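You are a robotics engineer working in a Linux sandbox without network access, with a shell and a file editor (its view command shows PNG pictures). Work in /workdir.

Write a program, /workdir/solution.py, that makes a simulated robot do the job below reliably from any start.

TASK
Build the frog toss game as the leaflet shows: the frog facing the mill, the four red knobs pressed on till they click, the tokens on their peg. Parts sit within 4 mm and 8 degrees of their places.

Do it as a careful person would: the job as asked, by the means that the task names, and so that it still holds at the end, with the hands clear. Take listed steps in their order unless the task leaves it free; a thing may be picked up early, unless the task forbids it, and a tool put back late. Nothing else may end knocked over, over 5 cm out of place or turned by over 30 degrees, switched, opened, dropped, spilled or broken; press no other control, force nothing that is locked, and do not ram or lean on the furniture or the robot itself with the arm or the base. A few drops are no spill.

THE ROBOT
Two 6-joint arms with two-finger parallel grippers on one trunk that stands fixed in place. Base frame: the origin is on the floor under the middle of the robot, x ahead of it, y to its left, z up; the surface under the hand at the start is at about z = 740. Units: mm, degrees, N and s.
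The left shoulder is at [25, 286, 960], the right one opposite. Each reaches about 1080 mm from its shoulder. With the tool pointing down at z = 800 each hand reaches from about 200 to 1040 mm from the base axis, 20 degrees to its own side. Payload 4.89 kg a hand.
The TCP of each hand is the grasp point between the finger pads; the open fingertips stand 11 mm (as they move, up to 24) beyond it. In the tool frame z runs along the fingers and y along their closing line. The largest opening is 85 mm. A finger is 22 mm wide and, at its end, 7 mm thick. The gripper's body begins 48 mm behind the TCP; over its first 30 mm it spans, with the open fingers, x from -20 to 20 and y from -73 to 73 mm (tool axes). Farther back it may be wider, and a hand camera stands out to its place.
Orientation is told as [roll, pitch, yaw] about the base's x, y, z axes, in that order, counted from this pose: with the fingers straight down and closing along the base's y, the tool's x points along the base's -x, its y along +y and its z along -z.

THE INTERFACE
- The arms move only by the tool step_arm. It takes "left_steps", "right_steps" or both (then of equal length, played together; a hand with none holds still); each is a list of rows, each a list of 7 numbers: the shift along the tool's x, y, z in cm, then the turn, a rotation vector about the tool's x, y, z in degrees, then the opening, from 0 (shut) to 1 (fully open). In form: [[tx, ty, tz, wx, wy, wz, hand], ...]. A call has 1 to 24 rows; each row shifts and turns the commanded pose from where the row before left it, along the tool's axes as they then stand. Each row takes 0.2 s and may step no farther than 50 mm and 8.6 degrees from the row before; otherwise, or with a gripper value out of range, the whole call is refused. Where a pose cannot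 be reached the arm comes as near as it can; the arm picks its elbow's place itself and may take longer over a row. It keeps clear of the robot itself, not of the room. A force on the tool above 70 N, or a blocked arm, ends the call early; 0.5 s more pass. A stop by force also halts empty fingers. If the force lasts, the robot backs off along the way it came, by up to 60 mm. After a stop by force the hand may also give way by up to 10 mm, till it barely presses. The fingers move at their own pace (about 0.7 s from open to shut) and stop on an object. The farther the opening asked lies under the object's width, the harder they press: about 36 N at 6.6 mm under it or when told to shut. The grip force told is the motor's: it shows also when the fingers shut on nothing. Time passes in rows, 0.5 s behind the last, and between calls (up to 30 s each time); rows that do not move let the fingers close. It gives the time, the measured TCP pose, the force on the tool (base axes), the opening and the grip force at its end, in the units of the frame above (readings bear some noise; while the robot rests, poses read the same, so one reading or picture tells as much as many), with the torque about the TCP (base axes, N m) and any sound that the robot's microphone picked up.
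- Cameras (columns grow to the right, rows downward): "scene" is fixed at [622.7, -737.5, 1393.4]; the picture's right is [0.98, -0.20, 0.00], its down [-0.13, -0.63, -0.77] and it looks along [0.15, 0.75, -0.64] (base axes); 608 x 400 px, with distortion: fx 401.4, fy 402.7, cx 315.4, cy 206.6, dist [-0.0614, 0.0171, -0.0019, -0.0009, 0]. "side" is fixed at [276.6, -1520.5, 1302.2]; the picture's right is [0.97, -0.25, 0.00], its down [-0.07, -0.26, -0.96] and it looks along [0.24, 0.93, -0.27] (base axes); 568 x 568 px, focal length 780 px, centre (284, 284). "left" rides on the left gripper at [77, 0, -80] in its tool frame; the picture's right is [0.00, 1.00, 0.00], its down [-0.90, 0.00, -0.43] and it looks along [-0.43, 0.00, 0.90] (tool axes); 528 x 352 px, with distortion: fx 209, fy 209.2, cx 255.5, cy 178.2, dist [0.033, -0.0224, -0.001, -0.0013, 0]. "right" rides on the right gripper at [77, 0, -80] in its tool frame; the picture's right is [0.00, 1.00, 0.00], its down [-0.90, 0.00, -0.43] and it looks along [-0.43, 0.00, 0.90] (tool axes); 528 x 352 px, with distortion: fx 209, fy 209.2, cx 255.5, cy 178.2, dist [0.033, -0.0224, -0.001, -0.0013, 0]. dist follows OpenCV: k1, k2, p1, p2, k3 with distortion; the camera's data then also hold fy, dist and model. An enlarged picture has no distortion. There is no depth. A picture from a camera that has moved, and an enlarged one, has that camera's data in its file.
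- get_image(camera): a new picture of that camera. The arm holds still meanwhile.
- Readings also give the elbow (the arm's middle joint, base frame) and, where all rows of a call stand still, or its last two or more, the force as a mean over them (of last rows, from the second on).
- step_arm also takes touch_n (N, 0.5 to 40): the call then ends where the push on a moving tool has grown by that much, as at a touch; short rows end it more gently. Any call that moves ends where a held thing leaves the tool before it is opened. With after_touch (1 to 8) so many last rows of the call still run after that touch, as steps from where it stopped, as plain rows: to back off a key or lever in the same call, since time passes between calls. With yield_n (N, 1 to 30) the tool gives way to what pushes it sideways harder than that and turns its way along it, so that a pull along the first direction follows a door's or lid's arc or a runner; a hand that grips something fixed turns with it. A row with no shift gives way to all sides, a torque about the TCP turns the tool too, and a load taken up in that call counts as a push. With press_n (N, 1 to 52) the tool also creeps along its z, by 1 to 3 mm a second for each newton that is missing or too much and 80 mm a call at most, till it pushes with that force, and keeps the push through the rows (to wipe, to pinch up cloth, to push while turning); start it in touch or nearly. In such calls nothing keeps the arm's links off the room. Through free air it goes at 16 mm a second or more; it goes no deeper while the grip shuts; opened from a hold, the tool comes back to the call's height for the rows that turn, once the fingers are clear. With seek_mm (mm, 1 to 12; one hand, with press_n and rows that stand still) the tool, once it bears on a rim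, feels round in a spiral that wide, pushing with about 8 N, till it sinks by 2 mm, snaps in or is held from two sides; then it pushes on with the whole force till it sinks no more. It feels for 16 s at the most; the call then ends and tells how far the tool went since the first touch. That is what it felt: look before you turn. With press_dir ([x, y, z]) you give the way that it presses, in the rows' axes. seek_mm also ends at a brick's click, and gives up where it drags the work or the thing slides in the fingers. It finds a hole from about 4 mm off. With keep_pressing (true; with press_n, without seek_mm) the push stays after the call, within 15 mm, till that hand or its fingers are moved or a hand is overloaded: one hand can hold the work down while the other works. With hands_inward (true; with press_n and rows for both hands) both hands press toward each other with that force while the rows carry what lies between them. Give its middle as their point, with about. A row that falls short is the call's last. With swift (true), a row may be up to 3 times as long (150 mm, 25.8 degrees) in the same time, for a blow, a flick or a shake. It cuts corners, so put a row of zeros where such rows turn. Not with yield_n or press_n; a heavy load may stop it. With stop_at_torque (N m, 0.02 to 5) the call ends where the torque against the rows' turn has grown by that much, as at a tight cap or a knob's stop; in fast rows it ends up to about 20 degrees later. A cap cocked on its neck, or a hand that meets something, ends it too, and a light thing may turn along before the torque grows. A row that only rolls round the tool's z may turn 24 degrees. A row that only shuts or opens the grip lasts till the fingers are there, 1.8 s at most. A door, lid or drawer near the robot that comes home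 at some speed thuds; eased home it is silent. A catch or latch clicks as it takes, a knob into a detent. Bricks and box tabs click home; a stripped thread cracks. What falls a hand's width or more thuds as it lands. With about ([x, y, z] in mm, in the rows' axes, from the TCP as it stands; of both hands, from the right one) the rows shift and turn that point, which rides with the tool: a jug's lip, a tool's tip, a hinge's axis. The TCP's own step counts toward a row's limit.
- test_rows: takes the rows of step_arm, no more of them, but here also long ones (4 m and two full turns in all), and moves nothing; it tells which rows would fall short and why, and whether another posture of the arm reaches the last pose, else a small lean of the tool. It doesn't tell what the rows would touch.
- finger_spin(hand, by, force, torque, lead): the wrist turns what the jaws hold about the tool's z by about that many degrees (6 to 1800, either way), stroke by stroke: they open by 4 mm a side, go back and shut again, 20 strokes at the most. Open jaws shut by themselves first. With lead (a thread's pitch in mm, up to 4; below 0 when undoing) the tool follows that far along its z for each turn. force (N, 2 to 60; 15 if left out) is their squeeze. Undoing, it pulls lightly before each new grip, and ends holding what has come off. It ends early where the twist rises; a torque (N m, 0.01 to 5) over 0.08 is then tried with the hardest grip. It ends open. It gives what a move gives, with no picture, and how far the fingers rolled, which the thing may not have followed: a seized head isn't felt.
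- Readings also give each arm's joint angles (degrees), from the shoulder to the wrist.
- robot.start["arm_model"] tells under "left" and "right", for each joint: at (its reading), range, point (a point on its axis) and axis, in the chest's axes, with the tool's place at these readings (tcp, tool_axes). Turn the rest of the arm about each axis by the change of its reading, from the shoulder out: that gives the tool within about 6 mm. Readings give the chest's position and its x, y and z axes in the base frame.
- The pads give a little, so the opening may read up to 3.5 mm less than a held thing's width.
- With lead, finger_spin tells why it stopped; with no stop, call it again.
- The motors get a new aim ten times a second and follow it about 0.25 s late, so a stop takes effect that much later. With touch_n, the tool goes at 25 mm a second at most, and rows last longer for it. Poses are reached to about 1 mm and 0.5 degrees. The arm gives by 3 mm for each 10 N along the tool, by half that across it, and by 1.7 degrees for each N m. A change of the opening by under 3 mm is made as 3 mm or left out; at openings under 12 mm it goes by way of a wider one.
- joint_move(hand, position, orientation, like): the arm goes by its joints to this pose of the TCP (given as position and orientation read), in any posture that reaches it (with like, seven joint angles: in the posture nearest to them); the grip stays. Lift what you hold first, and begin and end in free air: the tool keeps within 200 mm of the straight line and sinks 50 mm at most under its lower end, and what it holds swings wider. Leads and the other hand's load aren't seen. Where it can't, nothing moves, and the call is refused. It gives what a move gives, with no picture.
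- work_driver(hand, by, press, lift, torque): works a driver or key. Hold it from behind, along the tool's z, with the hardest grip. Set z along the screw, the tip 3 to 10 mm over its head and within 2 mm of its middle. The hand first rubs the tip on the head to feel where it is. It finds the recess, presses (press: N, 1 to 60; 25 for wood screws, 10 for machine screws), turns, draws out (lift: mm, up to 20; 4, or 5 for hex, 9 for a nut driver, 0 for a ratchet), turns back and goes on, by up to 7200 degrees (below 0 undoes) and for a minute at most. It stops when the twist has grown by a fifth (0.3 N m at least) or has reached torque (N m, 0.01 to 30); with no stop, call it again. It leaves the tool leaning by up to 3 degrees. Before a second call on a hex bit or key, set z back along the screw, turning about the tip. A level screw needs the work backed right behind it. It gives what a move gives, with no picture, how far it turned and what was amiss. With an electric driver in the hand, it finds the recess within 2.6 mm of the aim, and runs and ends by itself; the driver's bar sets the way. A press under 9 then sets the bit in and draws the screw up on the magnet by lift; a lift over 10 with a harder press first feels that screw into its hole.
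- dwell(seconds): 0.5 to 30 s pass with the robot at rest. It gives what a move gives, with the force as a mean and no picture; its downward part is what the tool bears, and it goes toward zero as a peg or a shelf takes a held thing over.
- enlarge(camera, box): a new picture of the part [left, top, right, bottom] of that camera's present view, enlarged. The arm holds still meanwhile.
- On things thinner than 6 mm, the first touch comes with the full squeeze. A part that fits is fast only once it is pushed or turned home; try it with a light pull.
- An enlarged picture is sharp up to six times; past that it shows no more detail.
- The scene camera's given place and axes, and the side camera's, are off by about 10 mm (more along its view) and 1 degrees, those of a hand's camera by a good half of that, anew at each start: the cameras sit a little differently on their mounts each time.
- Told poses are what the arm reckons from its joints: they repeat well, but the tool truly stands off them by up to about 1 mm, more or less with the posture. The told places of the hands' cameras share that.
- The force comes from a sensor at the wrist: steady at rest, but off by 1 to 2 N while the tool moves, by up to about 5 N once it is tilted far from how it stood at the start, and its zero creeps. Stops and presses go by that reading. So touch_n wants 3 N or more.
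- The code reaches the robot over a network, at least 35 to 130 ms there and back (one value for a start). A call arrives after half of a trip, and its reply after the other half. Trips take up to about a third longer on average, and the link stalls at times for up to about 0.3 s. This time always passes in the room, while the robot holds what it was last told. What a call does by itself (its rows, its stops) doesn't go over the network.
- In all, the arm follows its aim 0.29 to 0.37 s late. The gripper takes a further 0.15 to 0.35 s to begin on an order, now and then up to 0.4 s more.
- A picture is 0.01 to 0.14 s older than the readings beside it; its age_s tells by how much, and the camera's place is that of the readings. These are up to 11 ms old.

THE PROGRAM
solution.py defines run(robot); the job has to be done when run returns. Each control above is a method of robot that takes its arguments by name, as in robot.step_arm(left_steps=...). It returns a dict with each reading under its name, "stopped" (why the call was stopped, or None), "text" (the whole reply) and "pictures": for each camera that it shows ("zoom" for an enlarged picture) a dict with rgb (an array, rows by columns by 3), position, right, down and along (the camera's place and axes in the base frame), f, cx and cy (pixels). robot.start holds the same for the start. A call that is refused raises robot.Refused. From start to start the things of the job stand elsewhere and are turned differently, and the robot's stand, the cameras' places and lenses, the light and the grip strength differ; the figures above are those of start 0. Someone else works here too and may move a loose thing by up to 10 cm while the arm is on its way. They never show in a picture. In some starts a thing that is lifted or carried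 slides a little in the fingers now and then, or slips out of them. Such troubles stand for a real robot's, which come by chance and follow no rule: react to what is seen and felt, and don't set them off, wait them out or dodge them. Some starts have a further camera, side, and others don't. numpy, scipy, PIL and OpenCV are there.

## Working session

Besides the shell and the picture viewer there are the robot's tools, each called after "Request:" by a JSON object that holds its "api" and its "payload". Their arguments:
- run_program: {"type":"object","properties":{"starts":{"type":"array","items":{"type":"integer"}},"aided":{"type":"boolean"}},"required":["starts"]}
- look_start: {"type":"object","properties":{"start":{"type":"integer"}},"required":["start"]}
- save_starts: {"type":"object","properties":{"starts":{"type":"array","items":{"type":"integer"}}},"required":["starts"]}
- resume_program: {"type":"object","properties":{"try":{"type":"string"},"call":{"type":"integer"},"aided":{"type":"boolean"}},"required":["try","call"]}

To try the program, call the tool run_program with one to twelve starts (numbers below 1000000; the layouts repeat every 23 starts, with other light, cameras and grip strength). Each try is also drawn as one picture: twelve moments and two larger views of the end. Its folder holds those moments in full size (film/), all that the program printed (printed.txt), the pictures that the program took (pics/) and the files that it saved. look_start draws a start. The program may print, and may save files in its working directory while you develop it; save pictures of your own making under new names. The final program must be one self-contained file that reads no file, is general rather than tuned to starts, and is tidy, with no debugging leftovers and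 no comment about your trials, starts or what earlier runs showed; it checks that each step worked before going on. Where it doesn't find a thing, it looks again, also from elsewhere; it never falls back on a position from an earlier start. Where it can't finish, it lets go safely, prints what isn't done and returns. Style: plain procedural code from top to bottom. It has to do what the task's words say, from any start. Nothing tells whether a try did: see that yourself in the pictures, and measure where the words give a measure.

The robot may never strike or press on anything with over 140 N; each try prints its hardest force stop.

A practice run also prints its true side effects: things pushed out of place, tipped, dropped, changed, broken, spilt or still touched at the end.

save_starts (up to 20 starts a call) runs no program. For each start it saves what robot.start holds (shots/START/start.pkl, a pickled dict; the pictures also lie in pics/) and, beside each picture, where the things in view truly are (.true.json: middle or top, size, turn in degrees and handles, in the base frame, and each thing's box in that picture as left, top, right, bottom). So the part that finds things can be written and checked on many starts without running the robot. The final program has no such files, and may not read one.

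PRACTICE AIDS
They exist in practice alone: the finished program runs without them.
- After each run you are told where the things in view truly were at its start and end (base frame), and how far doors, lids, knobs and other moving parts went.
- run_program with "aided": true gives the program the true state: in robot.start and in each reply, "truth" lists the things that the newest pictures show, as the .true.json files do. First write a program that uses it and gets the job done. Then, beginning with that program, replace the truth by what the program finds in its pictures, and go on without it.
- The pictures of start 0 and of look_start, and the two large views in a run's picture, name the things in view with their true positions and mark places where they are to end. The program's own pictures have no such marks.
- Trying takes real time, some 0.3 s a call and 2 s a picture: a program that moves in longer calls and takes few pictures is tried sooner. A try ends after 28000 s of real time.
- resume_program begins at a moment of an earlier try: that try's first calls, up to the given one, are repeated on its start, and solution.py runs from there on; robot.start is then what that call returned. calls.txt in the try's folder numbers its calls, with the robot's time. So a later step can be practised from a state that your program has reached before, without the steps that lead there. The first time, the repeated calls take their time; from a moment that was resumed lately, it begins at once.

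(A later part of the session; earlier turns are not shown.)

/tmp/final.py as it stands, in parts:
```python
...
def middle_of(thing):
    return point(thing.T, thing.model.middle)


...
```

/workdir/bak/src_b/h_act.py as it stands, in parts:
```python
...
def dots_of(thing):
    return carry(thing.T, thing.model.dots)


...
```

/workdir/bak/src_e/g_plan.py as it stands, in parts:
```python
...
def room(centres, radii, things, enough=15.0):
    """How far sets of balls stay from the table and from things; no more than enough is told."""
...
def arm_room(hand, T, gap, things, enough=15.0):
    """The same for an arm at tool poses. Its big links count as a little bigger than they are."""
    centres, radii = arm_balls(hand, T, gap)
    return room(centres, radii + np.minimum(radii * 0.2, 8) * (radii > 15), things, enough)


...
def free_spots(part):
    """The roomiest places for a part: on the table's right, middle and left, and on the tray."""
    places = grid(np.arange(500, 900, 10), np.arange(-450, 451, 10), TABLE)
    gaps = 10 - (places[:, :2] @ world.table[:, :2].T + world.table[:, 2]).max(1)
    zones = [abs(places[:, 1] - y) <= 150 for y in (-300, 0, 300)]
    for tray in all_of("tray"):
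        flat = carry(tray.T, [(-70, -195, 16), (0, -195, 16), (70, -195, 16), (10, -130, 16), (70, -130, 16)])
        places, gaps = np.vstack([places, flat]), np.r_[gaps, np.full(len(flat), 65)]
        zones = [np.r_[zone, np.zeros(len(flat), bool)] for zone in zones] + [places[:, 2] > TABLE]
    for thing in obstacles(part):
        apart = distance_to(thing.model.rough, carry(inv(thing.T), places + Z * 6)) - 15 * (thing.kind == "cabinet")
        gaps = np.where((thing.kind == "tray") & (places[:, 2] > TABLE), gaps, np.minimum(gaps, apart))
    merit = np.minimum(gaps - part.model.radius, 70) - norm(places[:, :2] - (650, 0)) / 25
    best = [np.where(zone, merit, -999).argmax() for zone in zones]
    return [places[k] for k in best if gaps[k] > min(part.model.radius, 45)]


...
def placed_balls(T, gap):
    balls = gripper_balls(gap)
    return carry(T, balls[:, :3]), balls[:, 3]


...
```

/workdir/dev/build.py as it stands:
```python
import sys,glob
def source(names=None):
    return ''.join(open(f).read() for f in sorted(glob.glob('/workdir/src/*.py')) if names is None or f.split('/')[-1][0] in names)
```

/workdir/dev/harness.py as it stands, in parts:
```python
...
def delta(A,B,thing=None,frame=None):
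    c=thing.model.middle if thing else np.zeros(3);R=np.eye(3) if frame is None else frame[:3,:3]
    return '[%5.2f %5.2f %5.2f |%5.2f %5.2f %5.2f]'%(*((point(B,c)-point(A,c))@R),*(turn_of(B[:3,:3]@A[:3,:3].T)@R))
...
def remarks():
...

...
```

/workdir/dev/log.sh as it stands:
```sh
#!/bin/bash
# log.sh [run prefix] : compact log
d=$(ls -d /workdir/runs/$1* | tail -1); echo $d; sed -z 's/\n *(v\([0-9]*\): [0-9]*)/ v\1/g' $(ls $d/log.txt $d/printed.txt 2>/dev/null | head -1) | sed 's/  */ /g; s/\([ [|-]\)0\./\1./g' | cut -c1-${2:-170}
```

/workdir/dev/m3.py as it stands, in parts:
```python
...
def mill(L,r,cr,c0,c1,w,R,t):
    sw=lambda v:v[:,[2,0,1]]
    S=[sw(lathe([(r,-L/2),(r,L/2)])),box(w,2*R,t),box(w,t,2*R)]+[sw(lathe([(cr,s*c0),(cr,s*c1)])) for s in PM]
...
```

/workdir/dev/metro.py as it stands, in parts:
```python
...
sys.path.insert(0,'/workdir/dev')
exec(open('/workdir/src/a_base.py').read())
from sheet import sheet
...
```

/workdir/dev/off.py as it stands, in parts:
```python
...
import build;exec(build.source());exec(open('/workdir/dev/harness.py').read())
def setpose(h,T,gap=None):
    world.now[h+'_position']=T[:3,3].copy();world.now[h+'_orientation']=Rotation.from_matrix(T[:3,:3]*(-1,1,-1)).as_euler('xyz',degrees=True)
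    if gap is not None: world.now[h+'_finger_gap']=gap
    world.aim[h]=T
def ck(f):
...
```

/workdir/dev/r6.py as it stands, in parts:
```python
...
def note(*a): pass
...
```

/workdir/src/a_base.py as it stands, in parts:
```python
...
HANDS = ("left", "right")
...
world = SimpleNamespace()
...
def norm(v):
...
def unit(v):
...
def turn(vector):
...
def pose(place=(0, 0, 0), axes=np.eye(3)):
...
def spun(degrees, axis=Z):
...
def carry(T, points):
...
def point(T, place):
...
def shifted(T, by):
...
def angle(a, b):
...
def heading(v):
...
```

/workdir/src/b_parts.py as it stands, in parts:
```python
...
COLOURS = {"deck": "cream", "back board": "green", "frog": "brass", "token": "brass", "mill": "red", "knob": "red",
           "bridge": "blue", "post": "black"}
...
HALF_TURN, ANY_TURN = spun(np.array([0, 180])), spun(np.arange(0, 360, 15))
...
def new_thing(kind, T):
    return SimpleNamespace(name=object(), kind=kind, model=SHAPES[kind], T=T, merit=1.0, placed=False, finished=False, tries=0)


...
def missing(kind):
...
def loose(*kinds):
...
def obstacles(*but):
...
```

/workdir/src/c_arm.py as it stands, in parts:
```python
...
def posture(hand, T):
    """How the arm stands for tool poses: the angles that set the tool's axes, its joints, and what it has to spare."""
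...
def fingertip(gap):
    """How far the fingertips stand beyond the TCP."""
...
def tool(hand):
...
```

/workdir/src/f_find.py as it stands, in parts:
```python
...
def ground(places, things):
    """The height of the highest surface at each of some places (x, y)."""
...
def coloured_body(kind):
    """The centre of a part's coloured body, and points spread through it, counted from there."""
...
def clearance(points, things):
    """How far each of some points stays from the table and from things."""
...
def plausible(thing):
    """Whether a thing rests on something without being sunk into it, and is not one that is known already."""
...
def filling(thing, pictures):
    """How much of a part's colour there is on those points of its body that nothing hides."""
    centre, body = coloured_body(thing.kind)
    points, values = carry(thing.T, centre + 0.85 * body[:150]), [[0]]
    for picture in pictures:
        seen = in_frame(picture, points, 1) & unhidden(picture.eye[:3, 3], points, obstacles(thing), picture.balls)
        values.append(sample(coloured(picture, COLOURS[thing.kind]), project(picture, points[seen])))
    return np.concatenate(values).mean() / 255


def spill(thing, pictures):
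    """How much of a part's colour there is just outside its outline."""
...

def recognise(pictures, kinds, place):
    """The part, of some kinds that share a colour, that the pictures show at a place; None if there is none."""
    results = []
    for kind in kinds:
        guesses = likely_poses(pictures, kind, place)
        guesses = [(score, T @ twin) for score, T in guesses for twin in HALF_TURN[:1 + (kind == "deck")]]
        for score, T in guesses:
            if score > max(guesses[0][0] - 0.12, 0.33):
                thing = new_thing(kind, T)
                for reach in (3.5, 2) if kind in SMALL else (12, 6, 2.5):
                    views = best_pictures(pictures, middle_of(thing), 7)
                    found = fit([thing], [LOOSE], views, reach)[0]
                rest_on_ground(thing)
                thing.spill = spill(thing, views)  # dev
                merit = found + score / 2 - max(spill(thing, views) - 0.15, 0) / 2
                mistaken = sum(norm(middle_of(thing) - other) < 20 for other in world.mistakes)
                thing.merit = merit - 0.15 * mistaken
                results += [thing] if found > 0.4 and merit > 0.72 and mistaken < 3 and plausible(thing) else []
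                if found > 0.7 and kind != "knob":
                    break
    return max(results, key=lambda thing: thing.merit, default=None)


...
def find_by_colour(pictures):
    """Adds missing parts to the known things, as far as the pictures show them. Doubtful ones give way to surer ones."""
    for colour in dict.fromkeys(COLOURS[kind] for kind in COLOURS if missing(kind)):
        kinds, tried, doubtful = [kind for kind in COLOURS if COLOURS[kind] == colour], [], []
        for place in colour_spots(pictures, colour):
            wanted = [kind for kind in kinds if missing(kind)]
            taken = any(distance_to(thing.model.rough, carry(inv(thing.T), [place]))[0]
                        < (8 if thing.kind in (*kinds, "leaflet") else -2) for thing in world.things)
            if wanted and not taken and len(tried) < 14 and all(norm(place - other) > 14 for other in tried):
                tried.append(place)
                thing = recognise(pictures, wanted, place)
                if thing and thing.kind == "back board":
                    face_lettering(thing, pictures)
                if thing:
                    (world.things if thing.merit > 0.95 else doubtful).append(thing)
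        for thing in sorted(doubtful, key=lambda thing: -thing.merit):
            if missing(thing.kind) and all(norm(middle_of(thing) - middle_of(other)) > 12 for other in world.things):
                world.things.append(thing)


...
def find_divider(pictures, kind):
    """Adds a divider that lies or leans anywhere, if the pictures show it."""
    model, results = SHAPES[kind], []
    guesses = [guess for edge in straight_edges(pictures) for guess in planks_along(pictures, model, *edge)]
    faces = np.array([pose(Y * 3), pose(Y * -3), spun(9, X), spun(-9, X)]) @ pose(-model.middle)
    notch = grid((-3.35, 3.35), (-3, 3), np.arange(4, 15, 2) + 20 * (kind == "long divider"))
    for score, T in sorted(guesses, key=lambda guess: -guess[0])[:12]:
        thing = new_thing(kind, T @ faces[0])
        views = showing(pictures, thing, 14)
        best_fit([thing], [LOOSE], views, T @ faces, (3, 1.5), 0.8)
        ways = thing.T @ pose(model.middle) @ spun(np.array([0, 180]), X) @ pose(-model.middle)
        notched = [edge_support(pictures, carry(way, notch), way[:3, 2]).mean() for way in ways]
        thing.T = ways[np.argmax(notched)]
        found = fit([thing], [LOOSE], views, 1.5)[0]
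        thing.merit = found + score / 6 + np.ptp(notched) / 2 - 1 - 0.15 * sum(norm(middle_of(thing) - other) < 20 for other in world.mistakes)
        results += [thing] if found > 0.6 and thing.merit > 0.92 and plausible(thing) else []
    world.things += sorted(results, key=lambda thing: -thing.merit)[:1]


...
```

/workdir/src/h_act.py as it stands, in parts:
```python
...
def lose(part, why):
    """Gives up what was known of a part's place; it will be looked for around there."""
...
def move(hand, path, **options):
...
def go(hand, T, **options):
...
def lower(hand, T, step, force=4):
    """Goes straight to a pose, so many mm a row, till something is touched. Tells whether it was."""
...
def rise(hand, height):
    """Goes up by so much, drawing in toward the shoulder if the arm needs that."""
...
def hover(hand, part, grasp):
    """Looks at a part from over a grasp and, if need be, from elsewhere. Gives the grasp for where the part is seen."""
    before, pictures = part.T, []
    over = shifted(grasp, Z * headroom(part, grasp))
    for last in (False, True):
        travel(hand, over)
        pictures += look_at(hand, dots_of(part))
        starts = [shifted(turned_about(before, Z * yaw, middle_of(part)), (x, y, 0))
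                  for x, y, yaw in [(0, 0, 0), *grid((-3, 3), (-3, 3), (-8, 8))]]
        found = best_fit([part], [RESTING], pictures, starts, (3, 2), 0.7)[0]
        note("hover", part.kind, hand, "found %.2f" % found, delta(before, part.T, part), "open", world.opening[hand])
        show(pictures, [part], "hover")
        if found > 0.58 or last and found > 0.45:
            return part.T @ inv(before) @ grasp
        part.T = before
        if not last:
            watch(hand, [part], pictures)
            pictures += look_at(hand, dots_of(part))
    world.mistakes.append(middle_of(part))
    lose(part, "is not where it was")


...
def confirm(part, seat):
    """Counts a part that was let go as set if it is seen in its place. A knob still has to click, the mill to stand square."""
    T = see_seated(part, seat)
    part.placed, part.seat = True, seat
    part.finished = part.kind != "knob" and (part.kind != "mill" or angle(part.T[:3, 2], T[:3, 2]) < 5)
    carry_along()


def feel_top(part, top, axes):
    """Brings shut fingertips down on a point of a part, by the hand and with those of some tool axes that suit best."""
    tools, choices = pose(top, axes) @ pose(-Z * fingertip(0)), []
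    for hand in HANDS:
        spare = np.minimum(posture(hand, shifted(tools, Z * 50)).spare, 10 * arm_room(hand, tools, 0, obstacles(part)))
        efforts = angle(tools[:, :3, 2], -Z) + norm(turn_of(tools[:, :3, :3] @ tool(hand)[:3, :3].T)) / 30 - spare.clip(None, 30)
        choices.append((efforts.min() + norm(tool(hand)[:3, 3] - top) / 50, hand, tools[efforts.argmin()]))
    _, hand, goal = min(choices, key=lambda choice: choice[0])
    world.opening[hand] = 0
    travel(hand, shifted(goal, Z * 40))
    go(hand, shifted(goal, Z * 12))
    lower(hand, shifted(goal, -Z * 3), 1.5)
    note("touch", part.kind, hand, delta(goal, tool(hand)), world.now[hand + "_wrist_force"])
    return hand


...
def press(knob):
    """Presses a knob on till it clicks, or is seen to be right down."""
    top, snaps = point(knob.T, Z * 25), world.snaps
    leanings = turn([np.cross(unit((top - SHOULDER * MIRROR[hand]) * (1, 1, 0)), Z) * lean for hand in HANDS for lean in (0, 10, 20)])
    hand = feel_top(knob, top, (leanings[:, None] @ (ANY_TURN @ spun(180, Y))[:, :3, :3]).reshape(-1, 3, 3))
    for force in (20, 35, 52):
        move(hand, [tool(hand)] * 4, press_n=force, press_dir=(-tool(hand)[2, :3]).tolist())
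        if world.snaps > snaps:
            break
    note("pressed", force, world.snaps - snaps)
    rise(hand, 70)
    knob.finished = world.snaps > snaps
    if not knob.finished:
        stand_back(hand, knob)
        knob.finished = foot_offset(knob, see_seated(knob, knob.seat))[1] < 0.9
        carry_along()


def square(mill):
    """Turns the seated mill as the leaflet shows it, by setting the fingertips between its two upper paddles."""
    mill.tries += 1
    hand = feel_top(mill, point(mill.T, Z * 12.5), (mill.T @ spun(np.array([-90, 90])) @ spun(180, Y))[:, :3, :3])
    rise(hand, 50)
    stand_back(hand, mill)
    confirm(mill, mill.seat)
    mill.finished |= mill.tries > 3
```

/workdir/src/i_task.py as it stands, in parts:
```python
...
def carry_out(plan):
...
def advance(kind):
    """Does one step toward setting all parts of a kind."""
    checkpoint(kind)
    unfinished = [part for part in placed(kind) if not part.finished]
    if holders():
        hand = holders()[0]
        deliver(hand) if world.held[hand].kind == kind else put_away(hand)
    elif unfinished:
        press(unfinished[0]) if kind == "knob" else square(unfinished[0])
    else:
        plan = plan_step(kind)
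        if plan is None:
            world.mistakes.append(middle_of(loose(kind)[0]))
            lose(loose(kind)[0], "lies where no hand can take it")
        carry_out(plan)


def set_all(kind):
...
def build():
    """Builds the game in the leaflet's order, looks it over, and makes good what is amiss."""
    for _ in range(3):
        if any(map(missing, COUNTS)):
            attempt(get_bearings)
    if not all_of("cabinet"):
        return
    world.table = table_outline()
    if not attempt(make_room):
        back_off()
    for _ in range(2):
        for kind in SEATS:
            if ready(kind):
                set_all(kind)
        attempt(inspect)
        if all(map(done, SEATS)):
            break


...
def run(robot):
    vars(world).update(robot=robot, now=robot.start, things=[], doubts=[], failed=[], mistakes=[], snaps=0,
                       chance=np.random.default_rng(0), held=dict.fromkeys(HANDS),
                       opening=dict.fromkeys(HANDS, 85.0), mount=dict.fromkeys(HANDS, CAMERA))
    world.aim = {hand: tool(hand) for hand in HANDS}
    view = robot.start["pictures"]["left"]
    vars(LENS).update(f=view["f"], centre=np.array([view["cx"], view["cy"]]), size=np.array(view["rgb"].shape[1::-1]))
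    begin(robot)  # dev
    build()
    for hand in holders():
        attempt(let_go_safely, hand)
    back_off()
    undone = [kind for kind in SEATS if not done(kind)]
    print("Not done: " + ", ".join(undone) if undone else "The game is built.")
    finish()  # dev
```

```bash
cd /workdir; cat /tmp/c1.txt /tmp/c2.txt | awk '{print $6-$8, $0}' | grep -v ' post \| deck ' | sort -n | sed -n 28,75p | cut -c1-140; dev/log.sh 028_start78 150 | grep -n 'PLAN\|TROUBLE\|stock\|gone' | sed -n 1,140p
```

```text
0.2 028_start78 v76 knob 0.44 fill 0.58 spill 0.38 | hover knob right found 0.50
0.21 028_start79 v206 frog 0.41 fill 0.44 spill 0.23 | hover frog left found 0.38
0.23 028_start79 v178 frog 0.36 fill 0.38 spill 0.15 | hover frog left found 0.31
0.24 028_start78 v37 knob 0.49 fill 0.39 spill 0.15 | hover knob right found 0.50
0.26 028_start78 v62 knob 0.55 fill 0.35 spill 0.09 | hover knob right found 0.51
0.29 028_start78 v52 knob 0.38 fill 0.35 spill 0.06 | hover knob left found 0.42
0.4 028_start78 v159 token 0.94 fill 0.40 spill 0.00 | shut gap 32.1 of 32.0
0.49 028_start78 v34 knob 0.51 fill 0.89 spill 0.40 | hover knob left found 0.54
0.49 028_start78 v50 knob 0.67 fill 0.90 spill 0.41 | shut gap 36.0 of 25.0
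0.51 028_start78 v158 token 0.74 fill 0.51 spill 0.00 | shut gap 31.2 of 32.0
0.51 028_start78 v57 knob 0.65 fill 0.51 spill 0.00 | shut gap 16.4 of 18.6
0.52 028_start79 v201 frog 0.73 fill 0.52 spill 0.00 | shut gap 40.7 of 40.6
0.53 022_start73 v102 token 0.92 fill 0.99 spill 0.46 | shut gap 31.9 of 32.0
0.55 028_start79 v181 frog 0.74 fill 0.55 spill 0.00 | shut gap 40.7 of 40.6
0.57 028_start79 v193 frog 0.75 fill 0.57 spill 0.00 | shut gap 40.7 of 40.6
0.57 028_start79 v205 frog 0.73 fill 0.57 spill 0.00 | shut gap 40.7 of 40.6
0.58 028_start79 v173 frog 0.73 fill 0.58 spill 0.00 | shut gap 40.7 of 40.6
0.59 028_start79 v197 frog 0.78 fill 0.59 spill 0.00 | shut gap 40.7 of 40.6
0.6 022_start72 v109 token 0.90 fill 0.60 spill 0.00 | shut gap 30.9 of 32.0
0.62 022_start73 v107 token 0.92 fill 0.99 spill 0.37 | shut gap 31.9 of 32.0
0.63 028_start79 v177 frog 0.68 fill 0.63 spill 0.00 | shut gap 40.5 of 40.6
0.63 028_start79 v189 frog 0.76 fill 0.63 spill 0.00 | shut gap 40.7 of 40.6
0.64 028_start79 v185 frog 0.73 fill 0.64 spill 0.00 | shut gap 40.7 of 40.6
0.65 028_start79 v67 frog 0.68 fill 0.65 spill 0.00 | shut gap 40.5 of 40.6
0.68 028_start79 v143 bridge 0.89 fill 0.68 spill 0.00 | shut gap 58.1 of 58.0
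0.69 022_start71 v91 bridge 0.94 fill 0.69 spill 0.00 | shut gap 58.0 of 58.0
0.69 028_start79 v137 bridge 0.88 fill 0.69 spill 0.00 | shut gap 58.1 of 58.0
0.7 022_start71 v103 token 0.87 fill 0.70 spill 0.00 | shut gap 31.9 of 32.0
0.74 022_start71 v53 frog 0.64 fill 0.74 spill 0.00 | shut gap 30.7 of 30.8
0.75 022_start71 v51 frog 0.52 fill 0.78 spill 0.03 | hover frog left found 0.48
0.76 022_start72 v119 token 0.87 fill 0.76 spill 0.00 | shut gap 30.9 of 32.0
0.76 022_start72 v55 frog 0.82 fill 0.76 spill 0.00 | shut gap 39.3 of 38.6
0.77 022_start72 v56 frog 0.75 fill 0.77 spill 0.00 | shut gap 30.9 of 30.8
0.77 028_start78 v59 knob 0.52 fill 0.96 spill 0.19 | hover knob left found 0.50
0.77 028_start79 v79 frog 0.77 fill 0.77 spill 0.00 | shut gap 40.7 of 40.6
0.78 022_start71 v108 token 0.90 fill 0.78 spill 0.00 | shut gap 30.7 of 32.0
0.78 028_start79 v71 frog 0.73 fill 0.78 spill 0.00 | shut gap 40.7 of 40.6
0.78 028_start79 v95 frog 0.76 fill 0.78 spill 0.00 | shut gap 40.7 of 40.6
0.79 028_start78 v55 knob 0.86 fill 0.97 spill 0.18 | shut gap 42.8 of 18.6
0.79 028_start79 v75 frog 0.66 fill 0.79 spill 0.00 | shut gap 40.7 of 40.6
0.79 028_start79 v87 frog 0.71 fill 0.79 spill 0.00 | shut gap 40.7 of 40.6
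0.79 028_start79 v91 frog 0.71 fill 0.79 spill 0.00 | shut gap 40.7 of 40.6
0.8 028_start78 v147 token 0.92 fill 0.80 spill 0.00 | shut gap 30.8 of 32.0
0.8 028_start78 v68 knob 0.75 fill 0.93 spill 0.13 | shut gap 42.4 of 18.6
0.81 022_start71 v97 bridge 0.93 fill 0.81 spill 0.00 | shut gap 58.0 of 58.0
0.82 028_start78 v143 token 0.88 fill 0.82 spill 0.00 | shut gap 30.8 of 32.0
0.82 028_start79 v169 frog 0.66 fill 0.82 spill 0.00 | shut gap 40.7 of 40.6
0.84 022_start71 v50 frog 0.68 fill 0.84 spill 0.00 | shut gap 40.9 of 40.6
2: 68 stock cabinet[815. 172. 776.] t0 m1.00 deck[745. 480. 763.] t0 m1.00 tray[ 805. -154. 758.] t0 m1.00 back board[ 935. -155. 790.] t0 m1.00 token[6
3: 68 PLAN post left aside to [720. 10. 740.] t0 cost 8.6 width 12 tilts 15 15 [949. 59. 762.]
7: 127 TROUBLE the post was dropped for a test
8: 168 stock post[744. 9. 746.] t90 m1.27 missing [] v3
10: 168 PLAN long divider left seat cost 1.3 width 6 tilts 0 0 [946. 434. 767.]
15: 190 TROUBLE the long divider was dropped for a test
16: 215 stock long divider[962. 424. 763.] t90 m1.02 missing [] v5
18: 215 PLAN long divider left across to [728. -77. 853.] t47 cost 7.3 width 38 tilts 0 45 [962. 424. 763.]
32: 305 PLAN short divider left seat cost 1.7 width 6 tilts 0 0 [902. 433. 767.]
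37: 327 TROUBLE the short divider was dropped for a test
38: 367 stock short divider[810. 260. 794.] t90 m1.25 missing [] v14
40: 367 PLAN short divider left across to [728. -77. 853.] t47 cost 7.1 width 38 tilts 0 45 [810. 260. 794.]
54: 449 PLAN deck left seat cost 2.3 width 44 tilts 0 0 [745. 480. 763.]
59: 474 TROUBLE the deck was dropped for a test
62: 511 stock deck[793. 246. 831.] t8 m1.32 missing [] v23
64: 511 PLAN deck left seat cost 2.5 width 44 tilts 8 0 [793. 246. 831.]
76: 587 PLAN knob right seat cost 1.5 width 19 tilts 1 0 [ 780. -319. 753.]
81: 615 TROUBLE the knob was dropped for a test
82: 659 stock knob[ 751. -104. 769.] t1 m1.45 missing [] v31
84: 659 PLAN knob left seat cost 1.5 width 19 tilts 1 0 [ 751. -104. 769.]
89: 694 TROUBLE the knob was dropped for a test
91: 735 stock missing ['knob'] v33
93: 735 PLAN knob left seat cost 1.6 width 19 tilts 2 0 [672. 15. 753.]
97: 774 TROUBLE the knob could not be gripped
98: 817 stock knob[ 689. -309. 761.] t81 m0.76 missing ['knob'] v36
100: 817 PLAN knob right seat cost 5.7 width 19 tilts 51 30 [ 689. -309. 761.]
104: 858 TROUBLE the knob could not be gripped
105: 904 stock knob[679. 4. 754.] t98 m0.88 knob[673. 15. 751.] t77 m0.81 missing [] v39
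107: 904 PLAN knob right seat cost 7.1 width 19 tilts 43 45 [ 845. -193. 765.]
122: 968 PLAN knob left seat cost 7.3 width 19 tilts 27 60 [ 697. -324. 750.]
137: 1030 PLAN knob right aside to [ 803. -153. 765.] t88 cost 19.6 width 25 tilts 15 8 [673. 15. 751.]
140: 1081 TROUBLE the knob could not be gripped
142: 1123 gone: [('knob', [679.0, 4.0, 754.0])]
143: 1123 stock knob[719. 276. 821.] t10 m1.11 knob[710. 266. 830.] t17 m0.94 missing [] v51
145: 1123 PLAN knob left seat cost 2.5 width 19 tilts 2 15 [710. 266. 830.]
148: 1154 TROUBLE the knob is not where it was
150: 1195 gone: [('knob', [719.0, 276.0, 821.0])]
151: 1195 stock knob[665. 15. 753.] t1 m0.94 knob[663. 31. 770.] t85 m0.92 missing [] v54
153: 1195 PLAN knob left seat cost 4.5 width 19 tilts 31 30 [665. 15. 753.]
156: 1230 TROUBLE the knob could not be gripped
158: 1271 gone: [('knob', [663.0, 31.0, 770.0])]
159: 1271 stock knob[717. 272. 822.] t14 m0.62 missing ['knob'] v56
161: 1271 PLAN knob left seat cost 2.2 width 19 tilts 14 0 [717. 272. 822.]
165: 1303 TROUBLE the knob has slipped out of the fingers
166: 1345 stock knob[853. -44. 783.] t44 m0.89 missing ['knob'] v58
168: 1345 PLAN knob left seat cost 4.3 width 19 tilts 44 0 [853. -44. 783.]
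172: 1384 TROUBLE the knob could not be gripped
174: 1424 stock knob[725. 50. 826.] t168 m0.83 knob[686. 17. 750.] t86 m0.74 missing [] v61
176: 1424 PLAN knob right aside to [ 717. -329. 749.] t88 cost 20.3 width 19 tilts 57 47 [725. 50. 826.]
180: 1477 TROUBLE the knob could not be gripped
182: 1520 stock knob[ 803. -550. 750.] t87 m0.93 missing [] v64
184: 1520 PLAN knob right seat cost 7.9 width 19 tilts 28 60 [ 803. -550. 750.]
187: 1548 TROUBLE the knob is not where it was
188: 1580 stock knob[ 577. -358. 745.] t89 m0.73 missing [] v67
190: 1580 PLAN knob right aside to [ 803. -153. 765.] t88 cost 15.7 width 19 tilts 21 18 [686. 17. 750.]
193: 1620 TROUBLE the knob could not be gripped
194: 1664 stock missing ['knob'] v69
196: 1664 PLAN knob right aside to [ 809. -154. 765.] t88 cost 15.1 width 25 tilts 6 8 [ 577. -358. 745.]
200: 1716 TROUBLE the knob could not be gripped
201: 1748 stock knob[659. -18. 771.] t78 m0.87 knob[666. -9. 765.] t85 m0.85 missing [] v72
203: 1748 PLAN knob right aside to [ 803. -153. 765.] t88 cost 15.3 width 25 tilts 12 8 [659. -18. 771.]
206: 1793 TROUBLE the knob could not be gripped
208: 1834 gone: [('knob', [666.0, -9.0, 765.0])]
209: 1834 stock missing ['knob'] v74
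212: 1918 stock knob[1089. -571. 751.] t89 m0.79 knob[1073. -564. 752.] t164 m0.72 missing [] v75
214: 1918 PLAN knob right aside to [ 803. -153. 765.] t88 cost 18.3 width 19 tilts 45 33 [1073. -564. 752.]
218: 1969 TROUBLE the knob could not be gripped
219: 1988 stock missing ['knob'] v78
221: 1988 PLAN knob right aside to [ 803. -153. 765.] t88 cost 17.8 width 19 tilts 32 33 [1089. -571. 751.]
224: 2032 TROUBLE the knob could not be gripped
225: 2045 stock missing ['knob'] v80
227: 2126 stock knob[ 725. -552. 749.] t90 m0.73 missing ['knob'] v81
229: 2126 PLAN knob right seat cost 7.2 width 19 tilts 45 45 [ 725. -552. 749.]
233: 2168 TROUBLE the knob could not be gripped
234: 2209 stock missing ['knob'] v84
235: 2285 stock missing ['knob'] v85
236: 2358 stock missing ['knob'] v86
237: 2428 stock missing ['knob'] v87
239: 2428 PLAN frog right aside to [ 792. -142. 770.] t72 cost 10.1 width 41 tilts 16 18 [1010. -256. 761.]
243: 2459 TROUBLE the frog was dropped for a test
244: 2496 stock frog[ 764. -146. 774.] t99 m1.00 knob[ 734. -562. 753.] t5 m0.65 missing ['knob'] v89
246: 2496 PLAN frog right aside to [ 805. -164. 756.] t0 cost 13.5 width 39 tilts 54 45 [ 764. -146. 774.]
251: 2536 PLAN frog left seat cost 2.1 width 31 tilts 15 15 [ 803. -164. 783.]
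262: 2587 PLAN back board right aside to [ 805. -164. 756.] t0 cost 7.8 width 8 tilts 15 15 [ 935. -155. 790.]
266: 2607 TROUBLE the back board was dropped for a test
267: 2648 stock back board[ 935. -155. 790.] t0 m1.00 knob[ 755. -552. 750.] t87 m0.94 missing [] v97
269: 2648 PLAN back board right aside to [ 805. -164. 756.] t0 cost 7.8 width 8 tilts 15 15 [ 935. -155. 790.]
274: 2676 PLAN back board right seat cost 1.8 width 8 tilts 15 15 [ 805. -164. 801.]
277: 2686 TROUBLE the back board is not where it was
278: 2721 stock back board[ 832. -208. 760.] t90 m1.67 missing [] v101
280: 2721 PLAN back board right aside to [ 852. -164. 846.] t90 cost 17.0 width 80 tilts 45 45 [ 832. -208. 760.]
285: 2756 PLAN back board left seat cost 5.5 width 8 tilts 60 30 [ 807. -164. 846.]
288: 2772 TROUBLE the back board is not where it was
289: 2808 stock back board[797. -63. 760.] t90 m1.54 missing [] v105
291: 2808 PLAN mill left aside to [780. 410. 754.] t0 cost 7.3 width 27 tilts 15 15 [858. -55. 770.]
296: 2842 TROUBLE the mill was dropped for a test
297: 2883 stock mill[857. 345. 754.] t90 m1.29 missing [] v107
299: 2883 PLAN back board left across to [673. 23. 898.] t45 cost 7.8 width 80 tilts 0 45 [797. -63. 760.]
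313: 2947 PLAN post left seat cost 1.3 width 12 tilts 0 0 [638. 176. 762.]
324: 2994 PLAN post left seat cost 9.6 width 16 tilts 45 45 [744. 9. 746.]
335: 3043 PLAN mill left seat cost 1.5 width 27 tilts 0 0 [857. 345. 754.]
355: 3134 PLAN bridge left seat cost 1.6 width 14 tilts 0 0 [669. 57. 768.]
361: 3155 TROUBLE the bridge was dropped for a test
363: 3199 stock missing ['bridge'] v134
365: 3199 PLAN bridge right seat cost 3.8 width 14 tilts 30 30 [1003. -75. 768.]
378: 3318 gone: [('knob', [734.0, -562.0, 753.0])]
379: 3318 stock knob[841. 164. 838.] t96 m0.79 missing ['bridge'] v140
382: 3401 stock missing ['bridge'] v141
385: 3468 stock missing ['bridge'] v142
387: 3468 PLAN token left seat cost 2.0 width 32 tilts 2 0 [ 673. -155. 769.]
393: 3496 TROUBLE the token was dropped for a test
397: 3549 stock token[738. 145. 795.] t104 m0.78 missing ['bridge'] v144
399: 3549 PLAN token left seat cost 2.0 width 32 tilts 2 0 [673. -80. 769.]
404: 3583 TROUBLE the token was dropped for a test
406: 3640 stock token[727. 26. 744.] t3 m1.21 missing ['bridge'] v146
408: 3640 PLAN token left seat cost 2.4 width 32 tilts 3 0 [ 673. -230. 769.]
419: 3703 PLAN token left seat cost 5.1 width 32 tilts 12 15 [727. 26. 744.]
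430: 3752 TROUBLE the token lies where no hand can take it
432: 3814 stock token[801. 44. 756.] t91 m0.79 missing ['bridge'] v157
434: 3814 PLAN token left aside to [771. 403. 756.] t90 cost 16.9 width 32 tilts 16 16 [801. 44. 756.]
439: 3872 PLAN token left seat cost 7.5 width 32 tilts 60 30 [770. 400. 756.]
451: 3956 stock missing ['bridge'] v164
453: 3956 PLAN knob right seat cost 7.1 width 19 tilts 42 45 [ 755. -552. 750.]
456: 3972 TROUBLE the knob is not where it was
457: 4006 stock missing ['knob', 'bridge'] v167
459: 4006 PLAN knob right aside to [744. -74. 765.] t88 cost 17.9 width 25 tilts 38 8 [841. 164. 838.]
463: 4070 TROUBLE the knob could not be gripped
465: 4112 stock missing ['knob', 'bridge'] v170
467: 4190 stock missing ['knob', 'bridge'] v171
469: 4267 stock missing ['knob', 'bridge'] v172
471: 4342 stock missing ['knob', 'bridge'] v173
474: 4418 stock knob[1034. -610. 749.] t91 m0.88 knob[ 878. -606. 749.] t89 m0.79 missing ['bridge'] v174
477: 4491 stock missing ['bridge'] v175
481: 4563 stock missing ['bridge'] v176
483: 4597 stock missing ['bridge'] v177
```

```bash
cd /workdir; grep -h "SET mill" runs/*/log.txt runs/*/printed.txt | cut -c1-150; dev/log.sh 028_start78 170 | sed -n 335,355p; cat dev/drops.py
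```

```text
  862 SET mill 0.74 [ 0.52  0.27  0.70 |-14.43 -0.09 -0.17] [0.6 0.8]
 1284 SET mill 0.62 [-0.32  0.67  0.62 |-15.19 -0.06 -0.06] [0.8 0.7]
 1142 SET mill 0.75 [-0.04  0.66  0.58 |-9.06  0.10 -0.26] [0.8 0.6]
  884 SET mill 0.71 [ 0.19  0.37  0.57 |-5.13 -0.05  0.28] [0.6 0.6]
 3086 SET mill 0.70 [-0.23 -0.18  0.54 |14.60  0.01  0.02] [0.3 0.5]
 3112 SET mill 0.87 [-0.18 -0.31  0.62 |13.24 -0.03 -0.02] [0.4 0.6]
 3123 SET mill 0.89 [-0.22 -0.18  0.58 |14.59  0.00  0.19] [0.4 0.6]
 3134 SET mill 0.86 [-0.24  0.16  0.59 |14.62 -0.02  0.19] [0.4 0.6]
 2906 SET mill 0.75 [ 0.18 -0.40  0.79 | 0.30 -0.21 -0.05] [0.5 0.9]
  802 SET mill 0.77 [ 0.14 -0.39  0.78 |14.80 -0.04 -0.05] [0.4 0.8]
  830 SET mill 0.69 [-0.28  0.45  0.85 |-0.32 -0.23 -0.12] [0.6 1. ]
 1510 SET mill 0.68 [-0.14  0.17  0.86 |-3.77 -0.04 -0.21] [0.3 0.9]
 1104 SET mill 0.67 [-0.08  0.37  0.53 |-14.77  0.13 -0.30] [0.6 0.6]
  894 SET mill 0.76 [ 0.05  0.35  0.85 |-1.29  0.05 -0.11] [0.4 0.9]
 1017 SET mill 0.71 [-0.74  0.16  0.71 |-0.02 -0.05  0.54] [0.9 0.7]
  840 SET mill 0.41 [-0.03 -0.16  0.48 |-7.75 -0.39  0.71] [0.6 0.7]
 3043 PLAN mill left seat cost 1.5 width 27 tilts 0 0 [857. 345. 754.]
 3051 hover mill left found .84 [-.30 -.25 -.60 |-.31 .04 -.08] open 39.2 v125
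 3057 shut gap 27.2 of 27.2 [ .17 .48 .55 | .01 .14 .13] [-.1, 1.0, .1]
--- call 2599 cpu 800 mem 795
 3071 look [.72 .89] [ .66 .64 -1.30 |-4.23 .40 -.03] [ .38 -.32 .00 | .00 .00 .01] v126
 3073 look [.72 .91] [-.24 .18 .07 |-.41 -.09 -.03] [-.18 -.07 .00 | .00 .00 -.02] v127
 3077 entry 0 False [-.50 -.41 -4.89 |-.05 .15 -.08] [.7, .8, -.1]
 3079 look [.7 .91] [ .04 .05 .08 | .04 -.02 -.03] [-.00 .00 .00 | .00 .00 -.01] v128
 3079 foot [.6 .7] [-.1, .9, 3.4]
 3086 SET mill .70 [-.23 -.18 .54 |14.60 .01 .02] [.3 .5] v129
--- call 2628 cpu 805 mem 795
 3094 touch mill left [-.14 -.04 4.38 | .07 -.19 -.03] [-.5, .8, .4]
 3112 SET mill .87 [-.18 -.31 .62 |13.24 -.03 -.02] [.4 .6] v130
--- call 2641 cpu 806 mem 795
 3118 touch mill left [-.11 -.03 4.08 | .07 .01 .05] [.2, 1.0, -.4]
 3123 SET mill .89 [-.22 -.18 .58 |14.59 .00 .19] [.4 .6] v131
--- call 2652 cpu 807 mem 795
 3129 touch mill left [-.34 .36 4.18 | .07 .01 .06] [-.4, .9, .1]
 3134 SET mill .86 [-.24 .16 .59 |14.62 -.02 .19] [.4 .6] v132
--- call 2663 cpu 808 mem 795
 3134 PLAN bridge left seat cost 1.6 width 14 tilts 0 0 [669. 57. 768.]
# practice drops, executed after the harness
DROPS={};RNG=[None]
def meddle(hand,path):
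    part=world.held[hand]
    if part and path is not None and DROPS.get(part.kind,0)>0:
        if RNG[0] is None: RNG[0]=np.random.default_rng(int(abs(world.robot.start['pictures']['scene']['position'][0]*10))+SEED)
        DROPS[part.kind]-=1;k=int(RNG[0].integers(0,len(path)))
        if k: move(hand,path[:k])
        note('TEST DROP',part.kind,k,'of',len(path),middle_of(part).round())
        world.opening[hand]=min(85,part.width+25);follow(hand,path[k:k+2]);carry_along();lose(part,'was dropped for a test')
    return path
SEED=0
def collect(kinds):
    get_bearings();world.table=table_outline()
    for kind in kinds:
        DROPS[kind]=1
        try:
            plan=plan_step(kind);take(plan);travel(plan.hand,shifted(plan.target,Z*(DEPTHS[kind]+14))@inv(plan.part.grip))
        except Trouble as t: note('TROUBLE',t)
        attempt(back_off)
        if any(world.held.values()) or not world.doubts: break
        at=world.doubts.pop();pics=survey(at);note('DATA',kind,at.round());show(pics,[],'drop '+kind)
        log(str([t for t in world.now.get('truth',[]) if kind in t['name']]))
        r=world.robot.get_image(camera='scene');log(str([t for t in r.get('truth',[]) if kind in t['name']]))
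```

```bash
cd /workdir; mkdir -p bak/src_f; cp src/*.py bak/src_f/; python - <<'E'
def sub(p,a,b):
    s=open(p).read();assert s.count(a)==1,(p,a,s.count(a));open(p,'w').write(s.replace(a,b))
h='src/h_act.py'
sub(h,'''        if found > 0.58 or last and found > 0.45:
''','''        if found > 0.72 or found > (0.45 if last else 0.58) and stands_out(part, pictures):
''')
sub(h,'''    part.placed, part.seat = True, seat
    part.finished = part.kind != "knob" and (part.kind != "mill" or angle(part.T[:3, 2], T[:3, 2]) < 5)
''','''    part.placed, part.seat, part.upward = True, seat, part.T[:3, :3] @ T[2, :3]
    part.finished = part.kind != "knob" and (part.kind != "mill" or angle(part.upward, Z) < 5)
''')
sub(h,'''def feel_top(part, top, axes):
''','''def downward_axes(place):
    """Tool axes that point down at a place, upright or leaning a little toward a shoulder."""
    leanings = turn([np.cross(unit((place - SHOULDER * MIRROR[hand]) * (1, 1, 0)), Z) * lean for hand in HANDS for lean in (0, 10, 20)])
    return (leanings[:, None] @ (ANY_TURN @ spun(180, Y))[:, :3, :3]).reshape(-1, 3, 3)


def feel_top(part, top, axes):
''')
sub(h,'''    leanings = turn([np.cross(unit((top - SHOULDER * MIRROR[hand]) * (1, 1, 0)), Z) * lean for hand in HANDS for lean in (0, 10, 20)])
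    hand = feel_top(knob, top, (leanings[:, None] @ (ANY_TURN @ spun(180, Y))[:, :3, :3]).reshape(-1, 3, 3))
''','''    hand = feel_top(knob, top, downward_axes(top))
''')
sub(h,"    go(hand, shifted(goal, Z * 12))\n","    go(hand, shifted(goal, Z * 15))\n")
sub(h,'''    hand = feel_top(mill, point(mill.T, Z * 12.5), (mill.T @ spun(np.array([-90, 90])) @ spun(180, Y))[:, :3, :3])
    rise(hand, 50)
''','''    hand = feel_top(mill, middle_of(mill) + 15 * mill.upward, (spun(heading(mill.T[:3, 0])) @ HALF_TURN @ spun(180, Y))[:, :3, :3])
    lower(hand, pose(middle_of(mill) + Z * (8.5 + fingertip(0)), world.aim[hand][:3, :3]), 1)
    note("squared", delta(pose(middle_of(mill) + Z * fingertip(0)), tool(hand))[:19])
    rise(hand, 50)
''')
open(h,'a').write('''

def drag(part):
    """Draws a part that no hand can take toward more room, with the shut fingertips on top of it."""
    others, (centre, body) = obstacles(part), coloured_body(part.kind)
    places = carry(part.T, centre + 0.6 * body[:25])[:, :2]
    tops, axes = np.c_[places, ground(places, [part])], downward_axes(middle_of(part))[:12]
    gaps = [room(*placed_balls(pose(top, axes) @ pose(-Z * fingertip(0)), 0), others, 8).max() for top in tops]
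    top = tops[np.argmax(gaps - norm(tops - middle_of(part)) / 20)]
    if max(gaps) < 0.5:
        lose(part, "lies where no hand can reach it")
    hand = feel_top(part, top, downward_axes(top))
    ways = np.linspace(4, 48, 12)[:, None] * ANY_TURN[:, None, :3, 0]

    def merit(way):
        tools, ahead = shifted(tool(hand), way), dots_of(part) + Z * 4 + way[::2, None]
        gaps = np.array([clearance(points, others) for points in ahead])
        beyond = max(off_table(middle_of(part) + way[-1]) + 20, 0)
        hand_gap = min(arm_room(hand, tools, 0, others).min(), posture(hand, tools).spare.min(), 1)
        return gaps.clip(None, 30).mean() + 3 * gaps.min(1).clip(None, 0).mean() - beyond / 3 + 10 * hand_gap + world.chance.uniform()

    move(hand, shifted(tool(hand), max(ways, key=merit)), press_n=6, press_dir=(-tool(hand)[2, :3]).tolist())
    note("dragged", part.kind, top, tool(hand)[:3, 3], remarks()[:200])
    rise(hand, 50)
    lose(part, "had to be drawn out")
''')
f='src/f_find.py'
sub(f,'''def recognise(pictures, kinds, place):
''','''def stands_out(thing, pictures):
    """Whether a brightly coloured part has its colour within its outline rather than around it."""
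    return COLOURS.get(thing.kind) in (None, "black", "cream") or filling(thing, pictures) - spill(thing, pictures) > 0.3


def off_table(places):
    """How far places lie beyond what is known to be table top."""
    return (places[..., :2] @ world.table[:, :2].T + world.table[:, 2]).max(-1)


def recognise(pictures, kinds, place):
''')
sub(f,'''                merit = found + score / 2 - max(spill(thing, views) - 0.15, 0) / 2
''','''                merit = found + score / 2 - max(spill(thing, views) - 0.15, 0) / 2 - 0.25 * (off_table(middle_of(thing)) > 70)
''')
sub(f,'''    for colour in dict.fromkeys(COLOURS[kind] for kind in COLOURS if missing(kind)):
''','''    for picture in pictures:
        picture.masks = {}
    for colour in dict.fromkeys(COLOURS[kind] for kind in COLOURS if missing(kind)):
''')
sub('src/g_plan.py',"    gaps = 10 - (places[:, :2] @ world.table[:, :2].T + world.table[:, 2]).max(1)\n","    gaps = 10 - off_table(places)\n")
sub('src/a_base.py','"""Builds','"""Builds') 
sub('src/b_parts.py',"placed=False, finished=False, tries=0)","placed=False, finished=False,\n                           tries=0, upward=Z)")
i='src/i_task.py'
sub(i,"chance=np.random.default_rng(0), held","table=np.zeros((1, 3)), chance=np.random.default_rng(0), held")
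E
grep -n "world.table\|table=" dev/*.py | head -20; cat dev/s4.py; cat dev/all.sh; cat dev/r6.py
```

```text
dev/drops.py:14:    get_bearings();world.table=table_outline()
dev/p1.py:8:    world.things=[new_thing(*w) for w in pickle.load(open('W%d.pkl'%s,'rb'))];t0=time.time();out=[];world.failed=[];world.table=table_outline()
dev/s5.py:7:    world.things=[new_thing(k,T) for k,T in pickle.load(open('/workdir/dev/W%d.pkl'%n,'rb'))];world.table=table_outline()
exec(open('/workdir/dev/off.py').read())
ck(sys.argv[1]);kind=sys.argv[2];part=loose(kind)[0]
print(middle_of(part),part.T[:3,:3].round(2))
P=picks(part,obstacles(part),PLAIN);print({h:(len(o.cost),o.cost.min().round(1),np.unique(o.width)) for h,o in P.items()})
P=picks(part,obstacles(part),TRICKY);print({h:(len(o.cost),o.cost.min().round(1),np.unique(o.width)) for h,o in P.items()})
grip=grips(kind)
for h in HANDS:
    c=hold_costs(h,grip,seat_poses(kind),obstacles(part)).min(0);print(h,'seat',(c<99).sum(),c.min().round(1),np.unique(grip.width[c<99]))
for f in (plan_handover,plan_aside):
    t0=time.time();p=f(part);print(f.__name__,p and (p.cost,p.hand,p.way,p.width),'%.1fs'%(time.time()-t0))
export OMP_NUM_THREADS=1 OPENBLAS_NUM_THREADS=1
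python d7.py "[36,37,38,39,40,42,44,45,48,57,23]+['021_start%d'%s for s in (60,61,63,64,65)]" > o1.txt 2>&1 &
python d7.py "[*range(24,35)]+['021_start%d'%s for s in (66,67,68,69)]" > o2.txt 2>&1; wait; cat o1.txt o2.txt | cut -c1-170 | sed 's/    */ /g'
exec(open('/workdir/dev/off.py').read());exec(open('/workdir/dev/dropdata.py').read())
show=lambda *a:None
C=drop_cases();sel=list(map(int,sys.argv[1:]))
world.now={'time_s':0};world.held=dict.fromkeys(HANDS);world.mistakes=[];world.doubts=[]
def note(*a): pass
for k in sel:
    c=C[k];pics,_,_=look(c.run,c.n);t0=time.process_time();before=list(world.things)
    world.mistakes=[];take_stock(pics)
    print(k,c.kind,'truth',c.truth['centre'],c.truth['yaw'],c.truth['tilt'],'%.0fs'%(time.process_time()-t0))
    for t in world.things:
        if t not in before: print('     +',t.kind,middle_of(t).round(),'yaw %.0f tilt %.0f m %.2f'%(heading(t.T[:3,0]),angle(t.T[:3,2],Z),t.merit))
    for t in before:
        if t not in world.things: print('     -',t.kind,middle_of(t).round())
    sys.stdout.flush()
```

```bash
cd /workdir; python - <<'E'
def sub(p,a,b):
    s=open(p).read();assert s.count(a)==1,(p,a,s.count(a));open(p,'w').write(s.replace(a,b))
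h='src/h_act.py'
sub(h,'''    if max(gaps) < 0.5:
        lose(part, "lies where no hand can reach it")
    hand = feel_top(part, top, downward_axes(top))
''','''    hand = feel_top(part, top, downward_axes(top)) if max(gaps) > 0.5 and part.merit > 0.9 else None
    if not (hand and world.now["stopped"]):
        world.mistakes.append(middle_of(part))
        lose(part, "lies where no hand can take it")
''')
i='src/i_task.py'
sub(i,'''        if plan is None:
            world.mistakes.append(middle_of(loose(kind)[0]))
            lose(loose(kind)[0], "lies where no hand can take it")
        carry_out(plan)
''','''        carry_out(plan) if plan else drag(loose(kind)[0])
''')
f='src/f_find.py'
sub(f,'''def off_table(places):
''','''def mistakes_about(thing):
    """How often a part that was looked for in a thing's place has turned out not to be there."""
    return sum(norm(middle_of(thing) - place) < 20 for place in world.mistakes)


def off_table(places):
''')
sub(f,'''                mistaken = sum(norm(middle_of(thing) - other) < 20 for other in world.mistakes)
                thing.merit = merit - 0.15 * mistaken
                results += [thing] if found > 0.4 and merit > 0.72 and mistaken < 3 and plausible(thing) else []
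''','''                thing.merit = merit - 0.15 * mistakes_about(thing)
                results += [thing] if found > 0.4 and merit > 0.72 and mistakes_about(thing) < 3 and plausible(thing) else []
''')
sub(f,"0.15 * sum(norm(middle_of(thing) - other) < 20 for other in world.mistakes)\n        results","0.15 * mistakes_about(thing)\n        results")
sub('dev/off.py',"def setpose","world.table=np.zeros((1,3))\ndef setpose")
E
cat dev/common.py | head -30; head -5 dev/d7.py; dev/log.sh 028_start77 150 | tail -32; grep -n "311\|310\|312" runs/028_start77/calls.txt | head
```

```text
import sys,time,pickle,glob,json; sys.path.insert(0,'/workdir/dev')
import numpy as np
from sheet import sheet
np.set_printoptions(suppress=True,precision=2,linewidth=170)
KIND={'green game cabinet':'cabinet','long divider':'long divider','short divider':'short divider','cream game deck':'deck','green back board':'back board','brass frog':'frog','black mill post':'post','blue bridge':'bridge','red paddle mill':'mill','brass token':'token','red corner knob':'knob'}
def truth(s):
    T={}
    for f in glob.glob(f'/workdir/shots/{s%23}/pics/*.true.json'):
        for t in json.load(open(f))['things']: T[(t['name'],tuple(t['centre']))]=dict(t,kind=KIND[t['name']])
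    return list(T.values())
def load(s,G):
    """survey pictures of start s, brought up to date; G = globals with the program in it"""
    import cv2
    L=pickle.load(open('/workdir/dev/S%d.pkl'%s,'rb'))
    for p in L:
        p.masks={};p.rgb=cv2.GaussianBlur(p.rgb,(0,0),.7);vars(p).pop('soft',0);o=G['OTHER'][p.hand]
        p.balls=[np.concatenate(q) for q in zip(G['arm_balls'](p.hand,p.tool,85.),G['arm_balls'](o,G['pose']((430,560,1080)*G['MIRROR'][o],np.diag([-1.,1,-1])),85.))]
    return L
def overlay(G,p,things,sc=1.5,crop=None,at=None):
    import cv2
    im=cv2.resize(p.rgb,None,fx=sc,fy=sc,interpolation=cv2.INTER_CUBIC)
    for t in things:
        for u in (G['project'](p,G['outline'](t,p)[0])+.5)*sc-.5: cv2.circle(im,(int(u[0]*16),int(u[1]*16)),9,(0,255,255),-1,cv2.LINE_AA,4)
    if crop:
        u=((G['project'](p,G['middle_of'](things[0]) if at is None else at)+.5)*sc).astype(int);x=max(0,u[0]-crop//2);y=max(0,u[1]-crop//2);im=im[y:y+crop,x:x+crop]
    return im
"""finder test: d7.py "[surveys]" [v]; a number = old survey, a string = run prefix"""
exec(open('/workdir/dev/off.py').read())
V=len(sys.argv)>2
world.now={'time_s':0};world.held=dict.fromkeys(HANDS);world.mistakes=[];world.failed=[]
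for s in eval(sys.argv[1]):
 233 look [.93 .64] [ .55 -.03 -1.04 | .06 -.21 -.00] [-1.07 -.07 -.00 | .00 -.00 .06] v6
 236 look [.93 .63] [-.02 -.03 .31 | .03 -.00 .01] [ .12 -.18 -.00 | .00 -.00 .00] v7
 246 entry 0 False [-.04 .21 -5.37 | .11 .01 -.14] [-1.0, -.1, -.2]
 246 look [.92 .67] [ .92 -.08 -.43 |-.10 -.10 .07] [-.12 .20 -.00 |-.00 -.00 .03] v8
 255 look [.95 .78] [ .07 .07 .65 |-.00 .13 -.09] [ .40 -.17 -.00 |-.00 -.00 -.06] v9
 255 foot [1.3 .9] [.2, -.4, .5]
 260 SET long divider .94 [ .38 .07 .82 |-.01 -.02 -.08] [.4 .9] v10
--- call 257 cpu 80 mem 470
 260 PLAN short divider left seat cost 1.7 width 6 tilts 0 0 [861. 469. 767.]
 271 hover short divider left found .97 [-.51 1.79 .81 | .33 -.04 -.03] open 30.0 v11
 277 shut gap 6.1 of 6.0 [-.14 .44 .26 |-.02 .09 .08] [.3, -.4, .2]
--- call 265 cpu 80 mem 470
 282 TEST DROP short divider 9 of 26 [800. 389. 852.]
 284 TROUBLE the short divider was dropped for a test
 318 stock short divider[789. 358. 757.] t34 m1.38 missing [] v12
--- call 311 cpu 91 mem 470
 318 TROUBLE the short divider lies where no hand can take it
 374 stock short divider[789. 358. 758.] t34 m1.17 missing [] v13
--- call 357 cpu 102 mem 470
 374 TROUBLE the short divider lies where no hand can take it
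 429 stock short divider[789. 358. 757.] t34 m1.02 missing [] v14
--- call 403 cpu 114 mem 470
 429 TROUBLE the short divider lies where no hand can take it
 488 stock missing ['short divider'] v15
 568 stock missing ['short divider'] v16
 654 stock missing ['short divider'] v17
 738 stock missing ['short divider'] v18
 787 stock missing ['short divider'] v19
 873 stock missing ['short divider'] v20
 953 stock missing ['short divider'] v21
 1040 stock missing ['short divider'] v22
 1098 stock missing ['short divider'] v23
310:310 318.9 s enlarge
311:311 319.0 s enlarge
312:312 334.6 s step_arm
```

```bash
cd /workdir; cat > solution.py <<'E'
import sys; sys.path.insert(0,'/workdir/dev')
import build as B_; exec(compile(B_.source(),'program','exec')); exec(open('/workdir/dev/harness.py').read())
RESUME='028_start77/ck311.pkl'
def build(): set_all('short divider')
E
export OMP_NUM_THREADS=1; python - <<'E'
exec(open('/workdir/dev/off.py').read())
ck('028_start77/ck311.pkl');part=loose('short divider')[0]
others, (centre, body) = obstacles(part), coloured_body(part.kind)
places = carry(part.T, centre + 0.6 * body[:25])[:, :2]
tops, axes = np.c_[places, ground(places, [part])], downward_axes(middle_of(part))[:12]
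gaps = [room(*placed_balls(pose(top, axes) @ pose(-Z * fingertip(0)), 0), others, 8).max() for top in tops]
print(np.c_[tops,gaps],middle_of(part),tops[np.argmax(gaps - norm(tops - middle_of(part)) / 20)])
E
```

```text
[[841.98 368.68 753.     7.65]
 [736.91 347.42 773.     5.77]
 [791.48 352.53 771.     0.06]
 [763.35 363.59 752.     7.95]
 [812.02 367.06 752.     2.75]
 [826.41 354.21 773.    -4.35]
 [768.66 349.69 773.     1.75]
 [785.29 365.43 752.     5.44]
 [740.77 360.99 753.     8.  ]
 [808.88 356.05 768.    -0.16]
 [752.96 353.19 766.     8.  ]
 [842.71 357.74 769.     4.08]
 [826.87 365.   757.     4.21]
 [798.98 360.91 760.     6.56]
 [776.92 356.49 764.     6.8 ]
 [764.47 355.83 764.     8.  ]
 [752.55 360.74 755.     7.28]
 [817.87 359.37 764.     1.58]
 [741.69 355.28 762.     8.  ]
 [780.34 352.53 770.     2.25]
 [774.22 364.54 752.     6.74]
 [836.63 363.43 760.     4.79]
 [786.95 358.92 762.     7.21]
 [746.89 349.17 771.     5.52]
 [798.83 357.03 766.     3.03]] [789.31 358.29 757.42] [786.95 358.92 762.  ]
```

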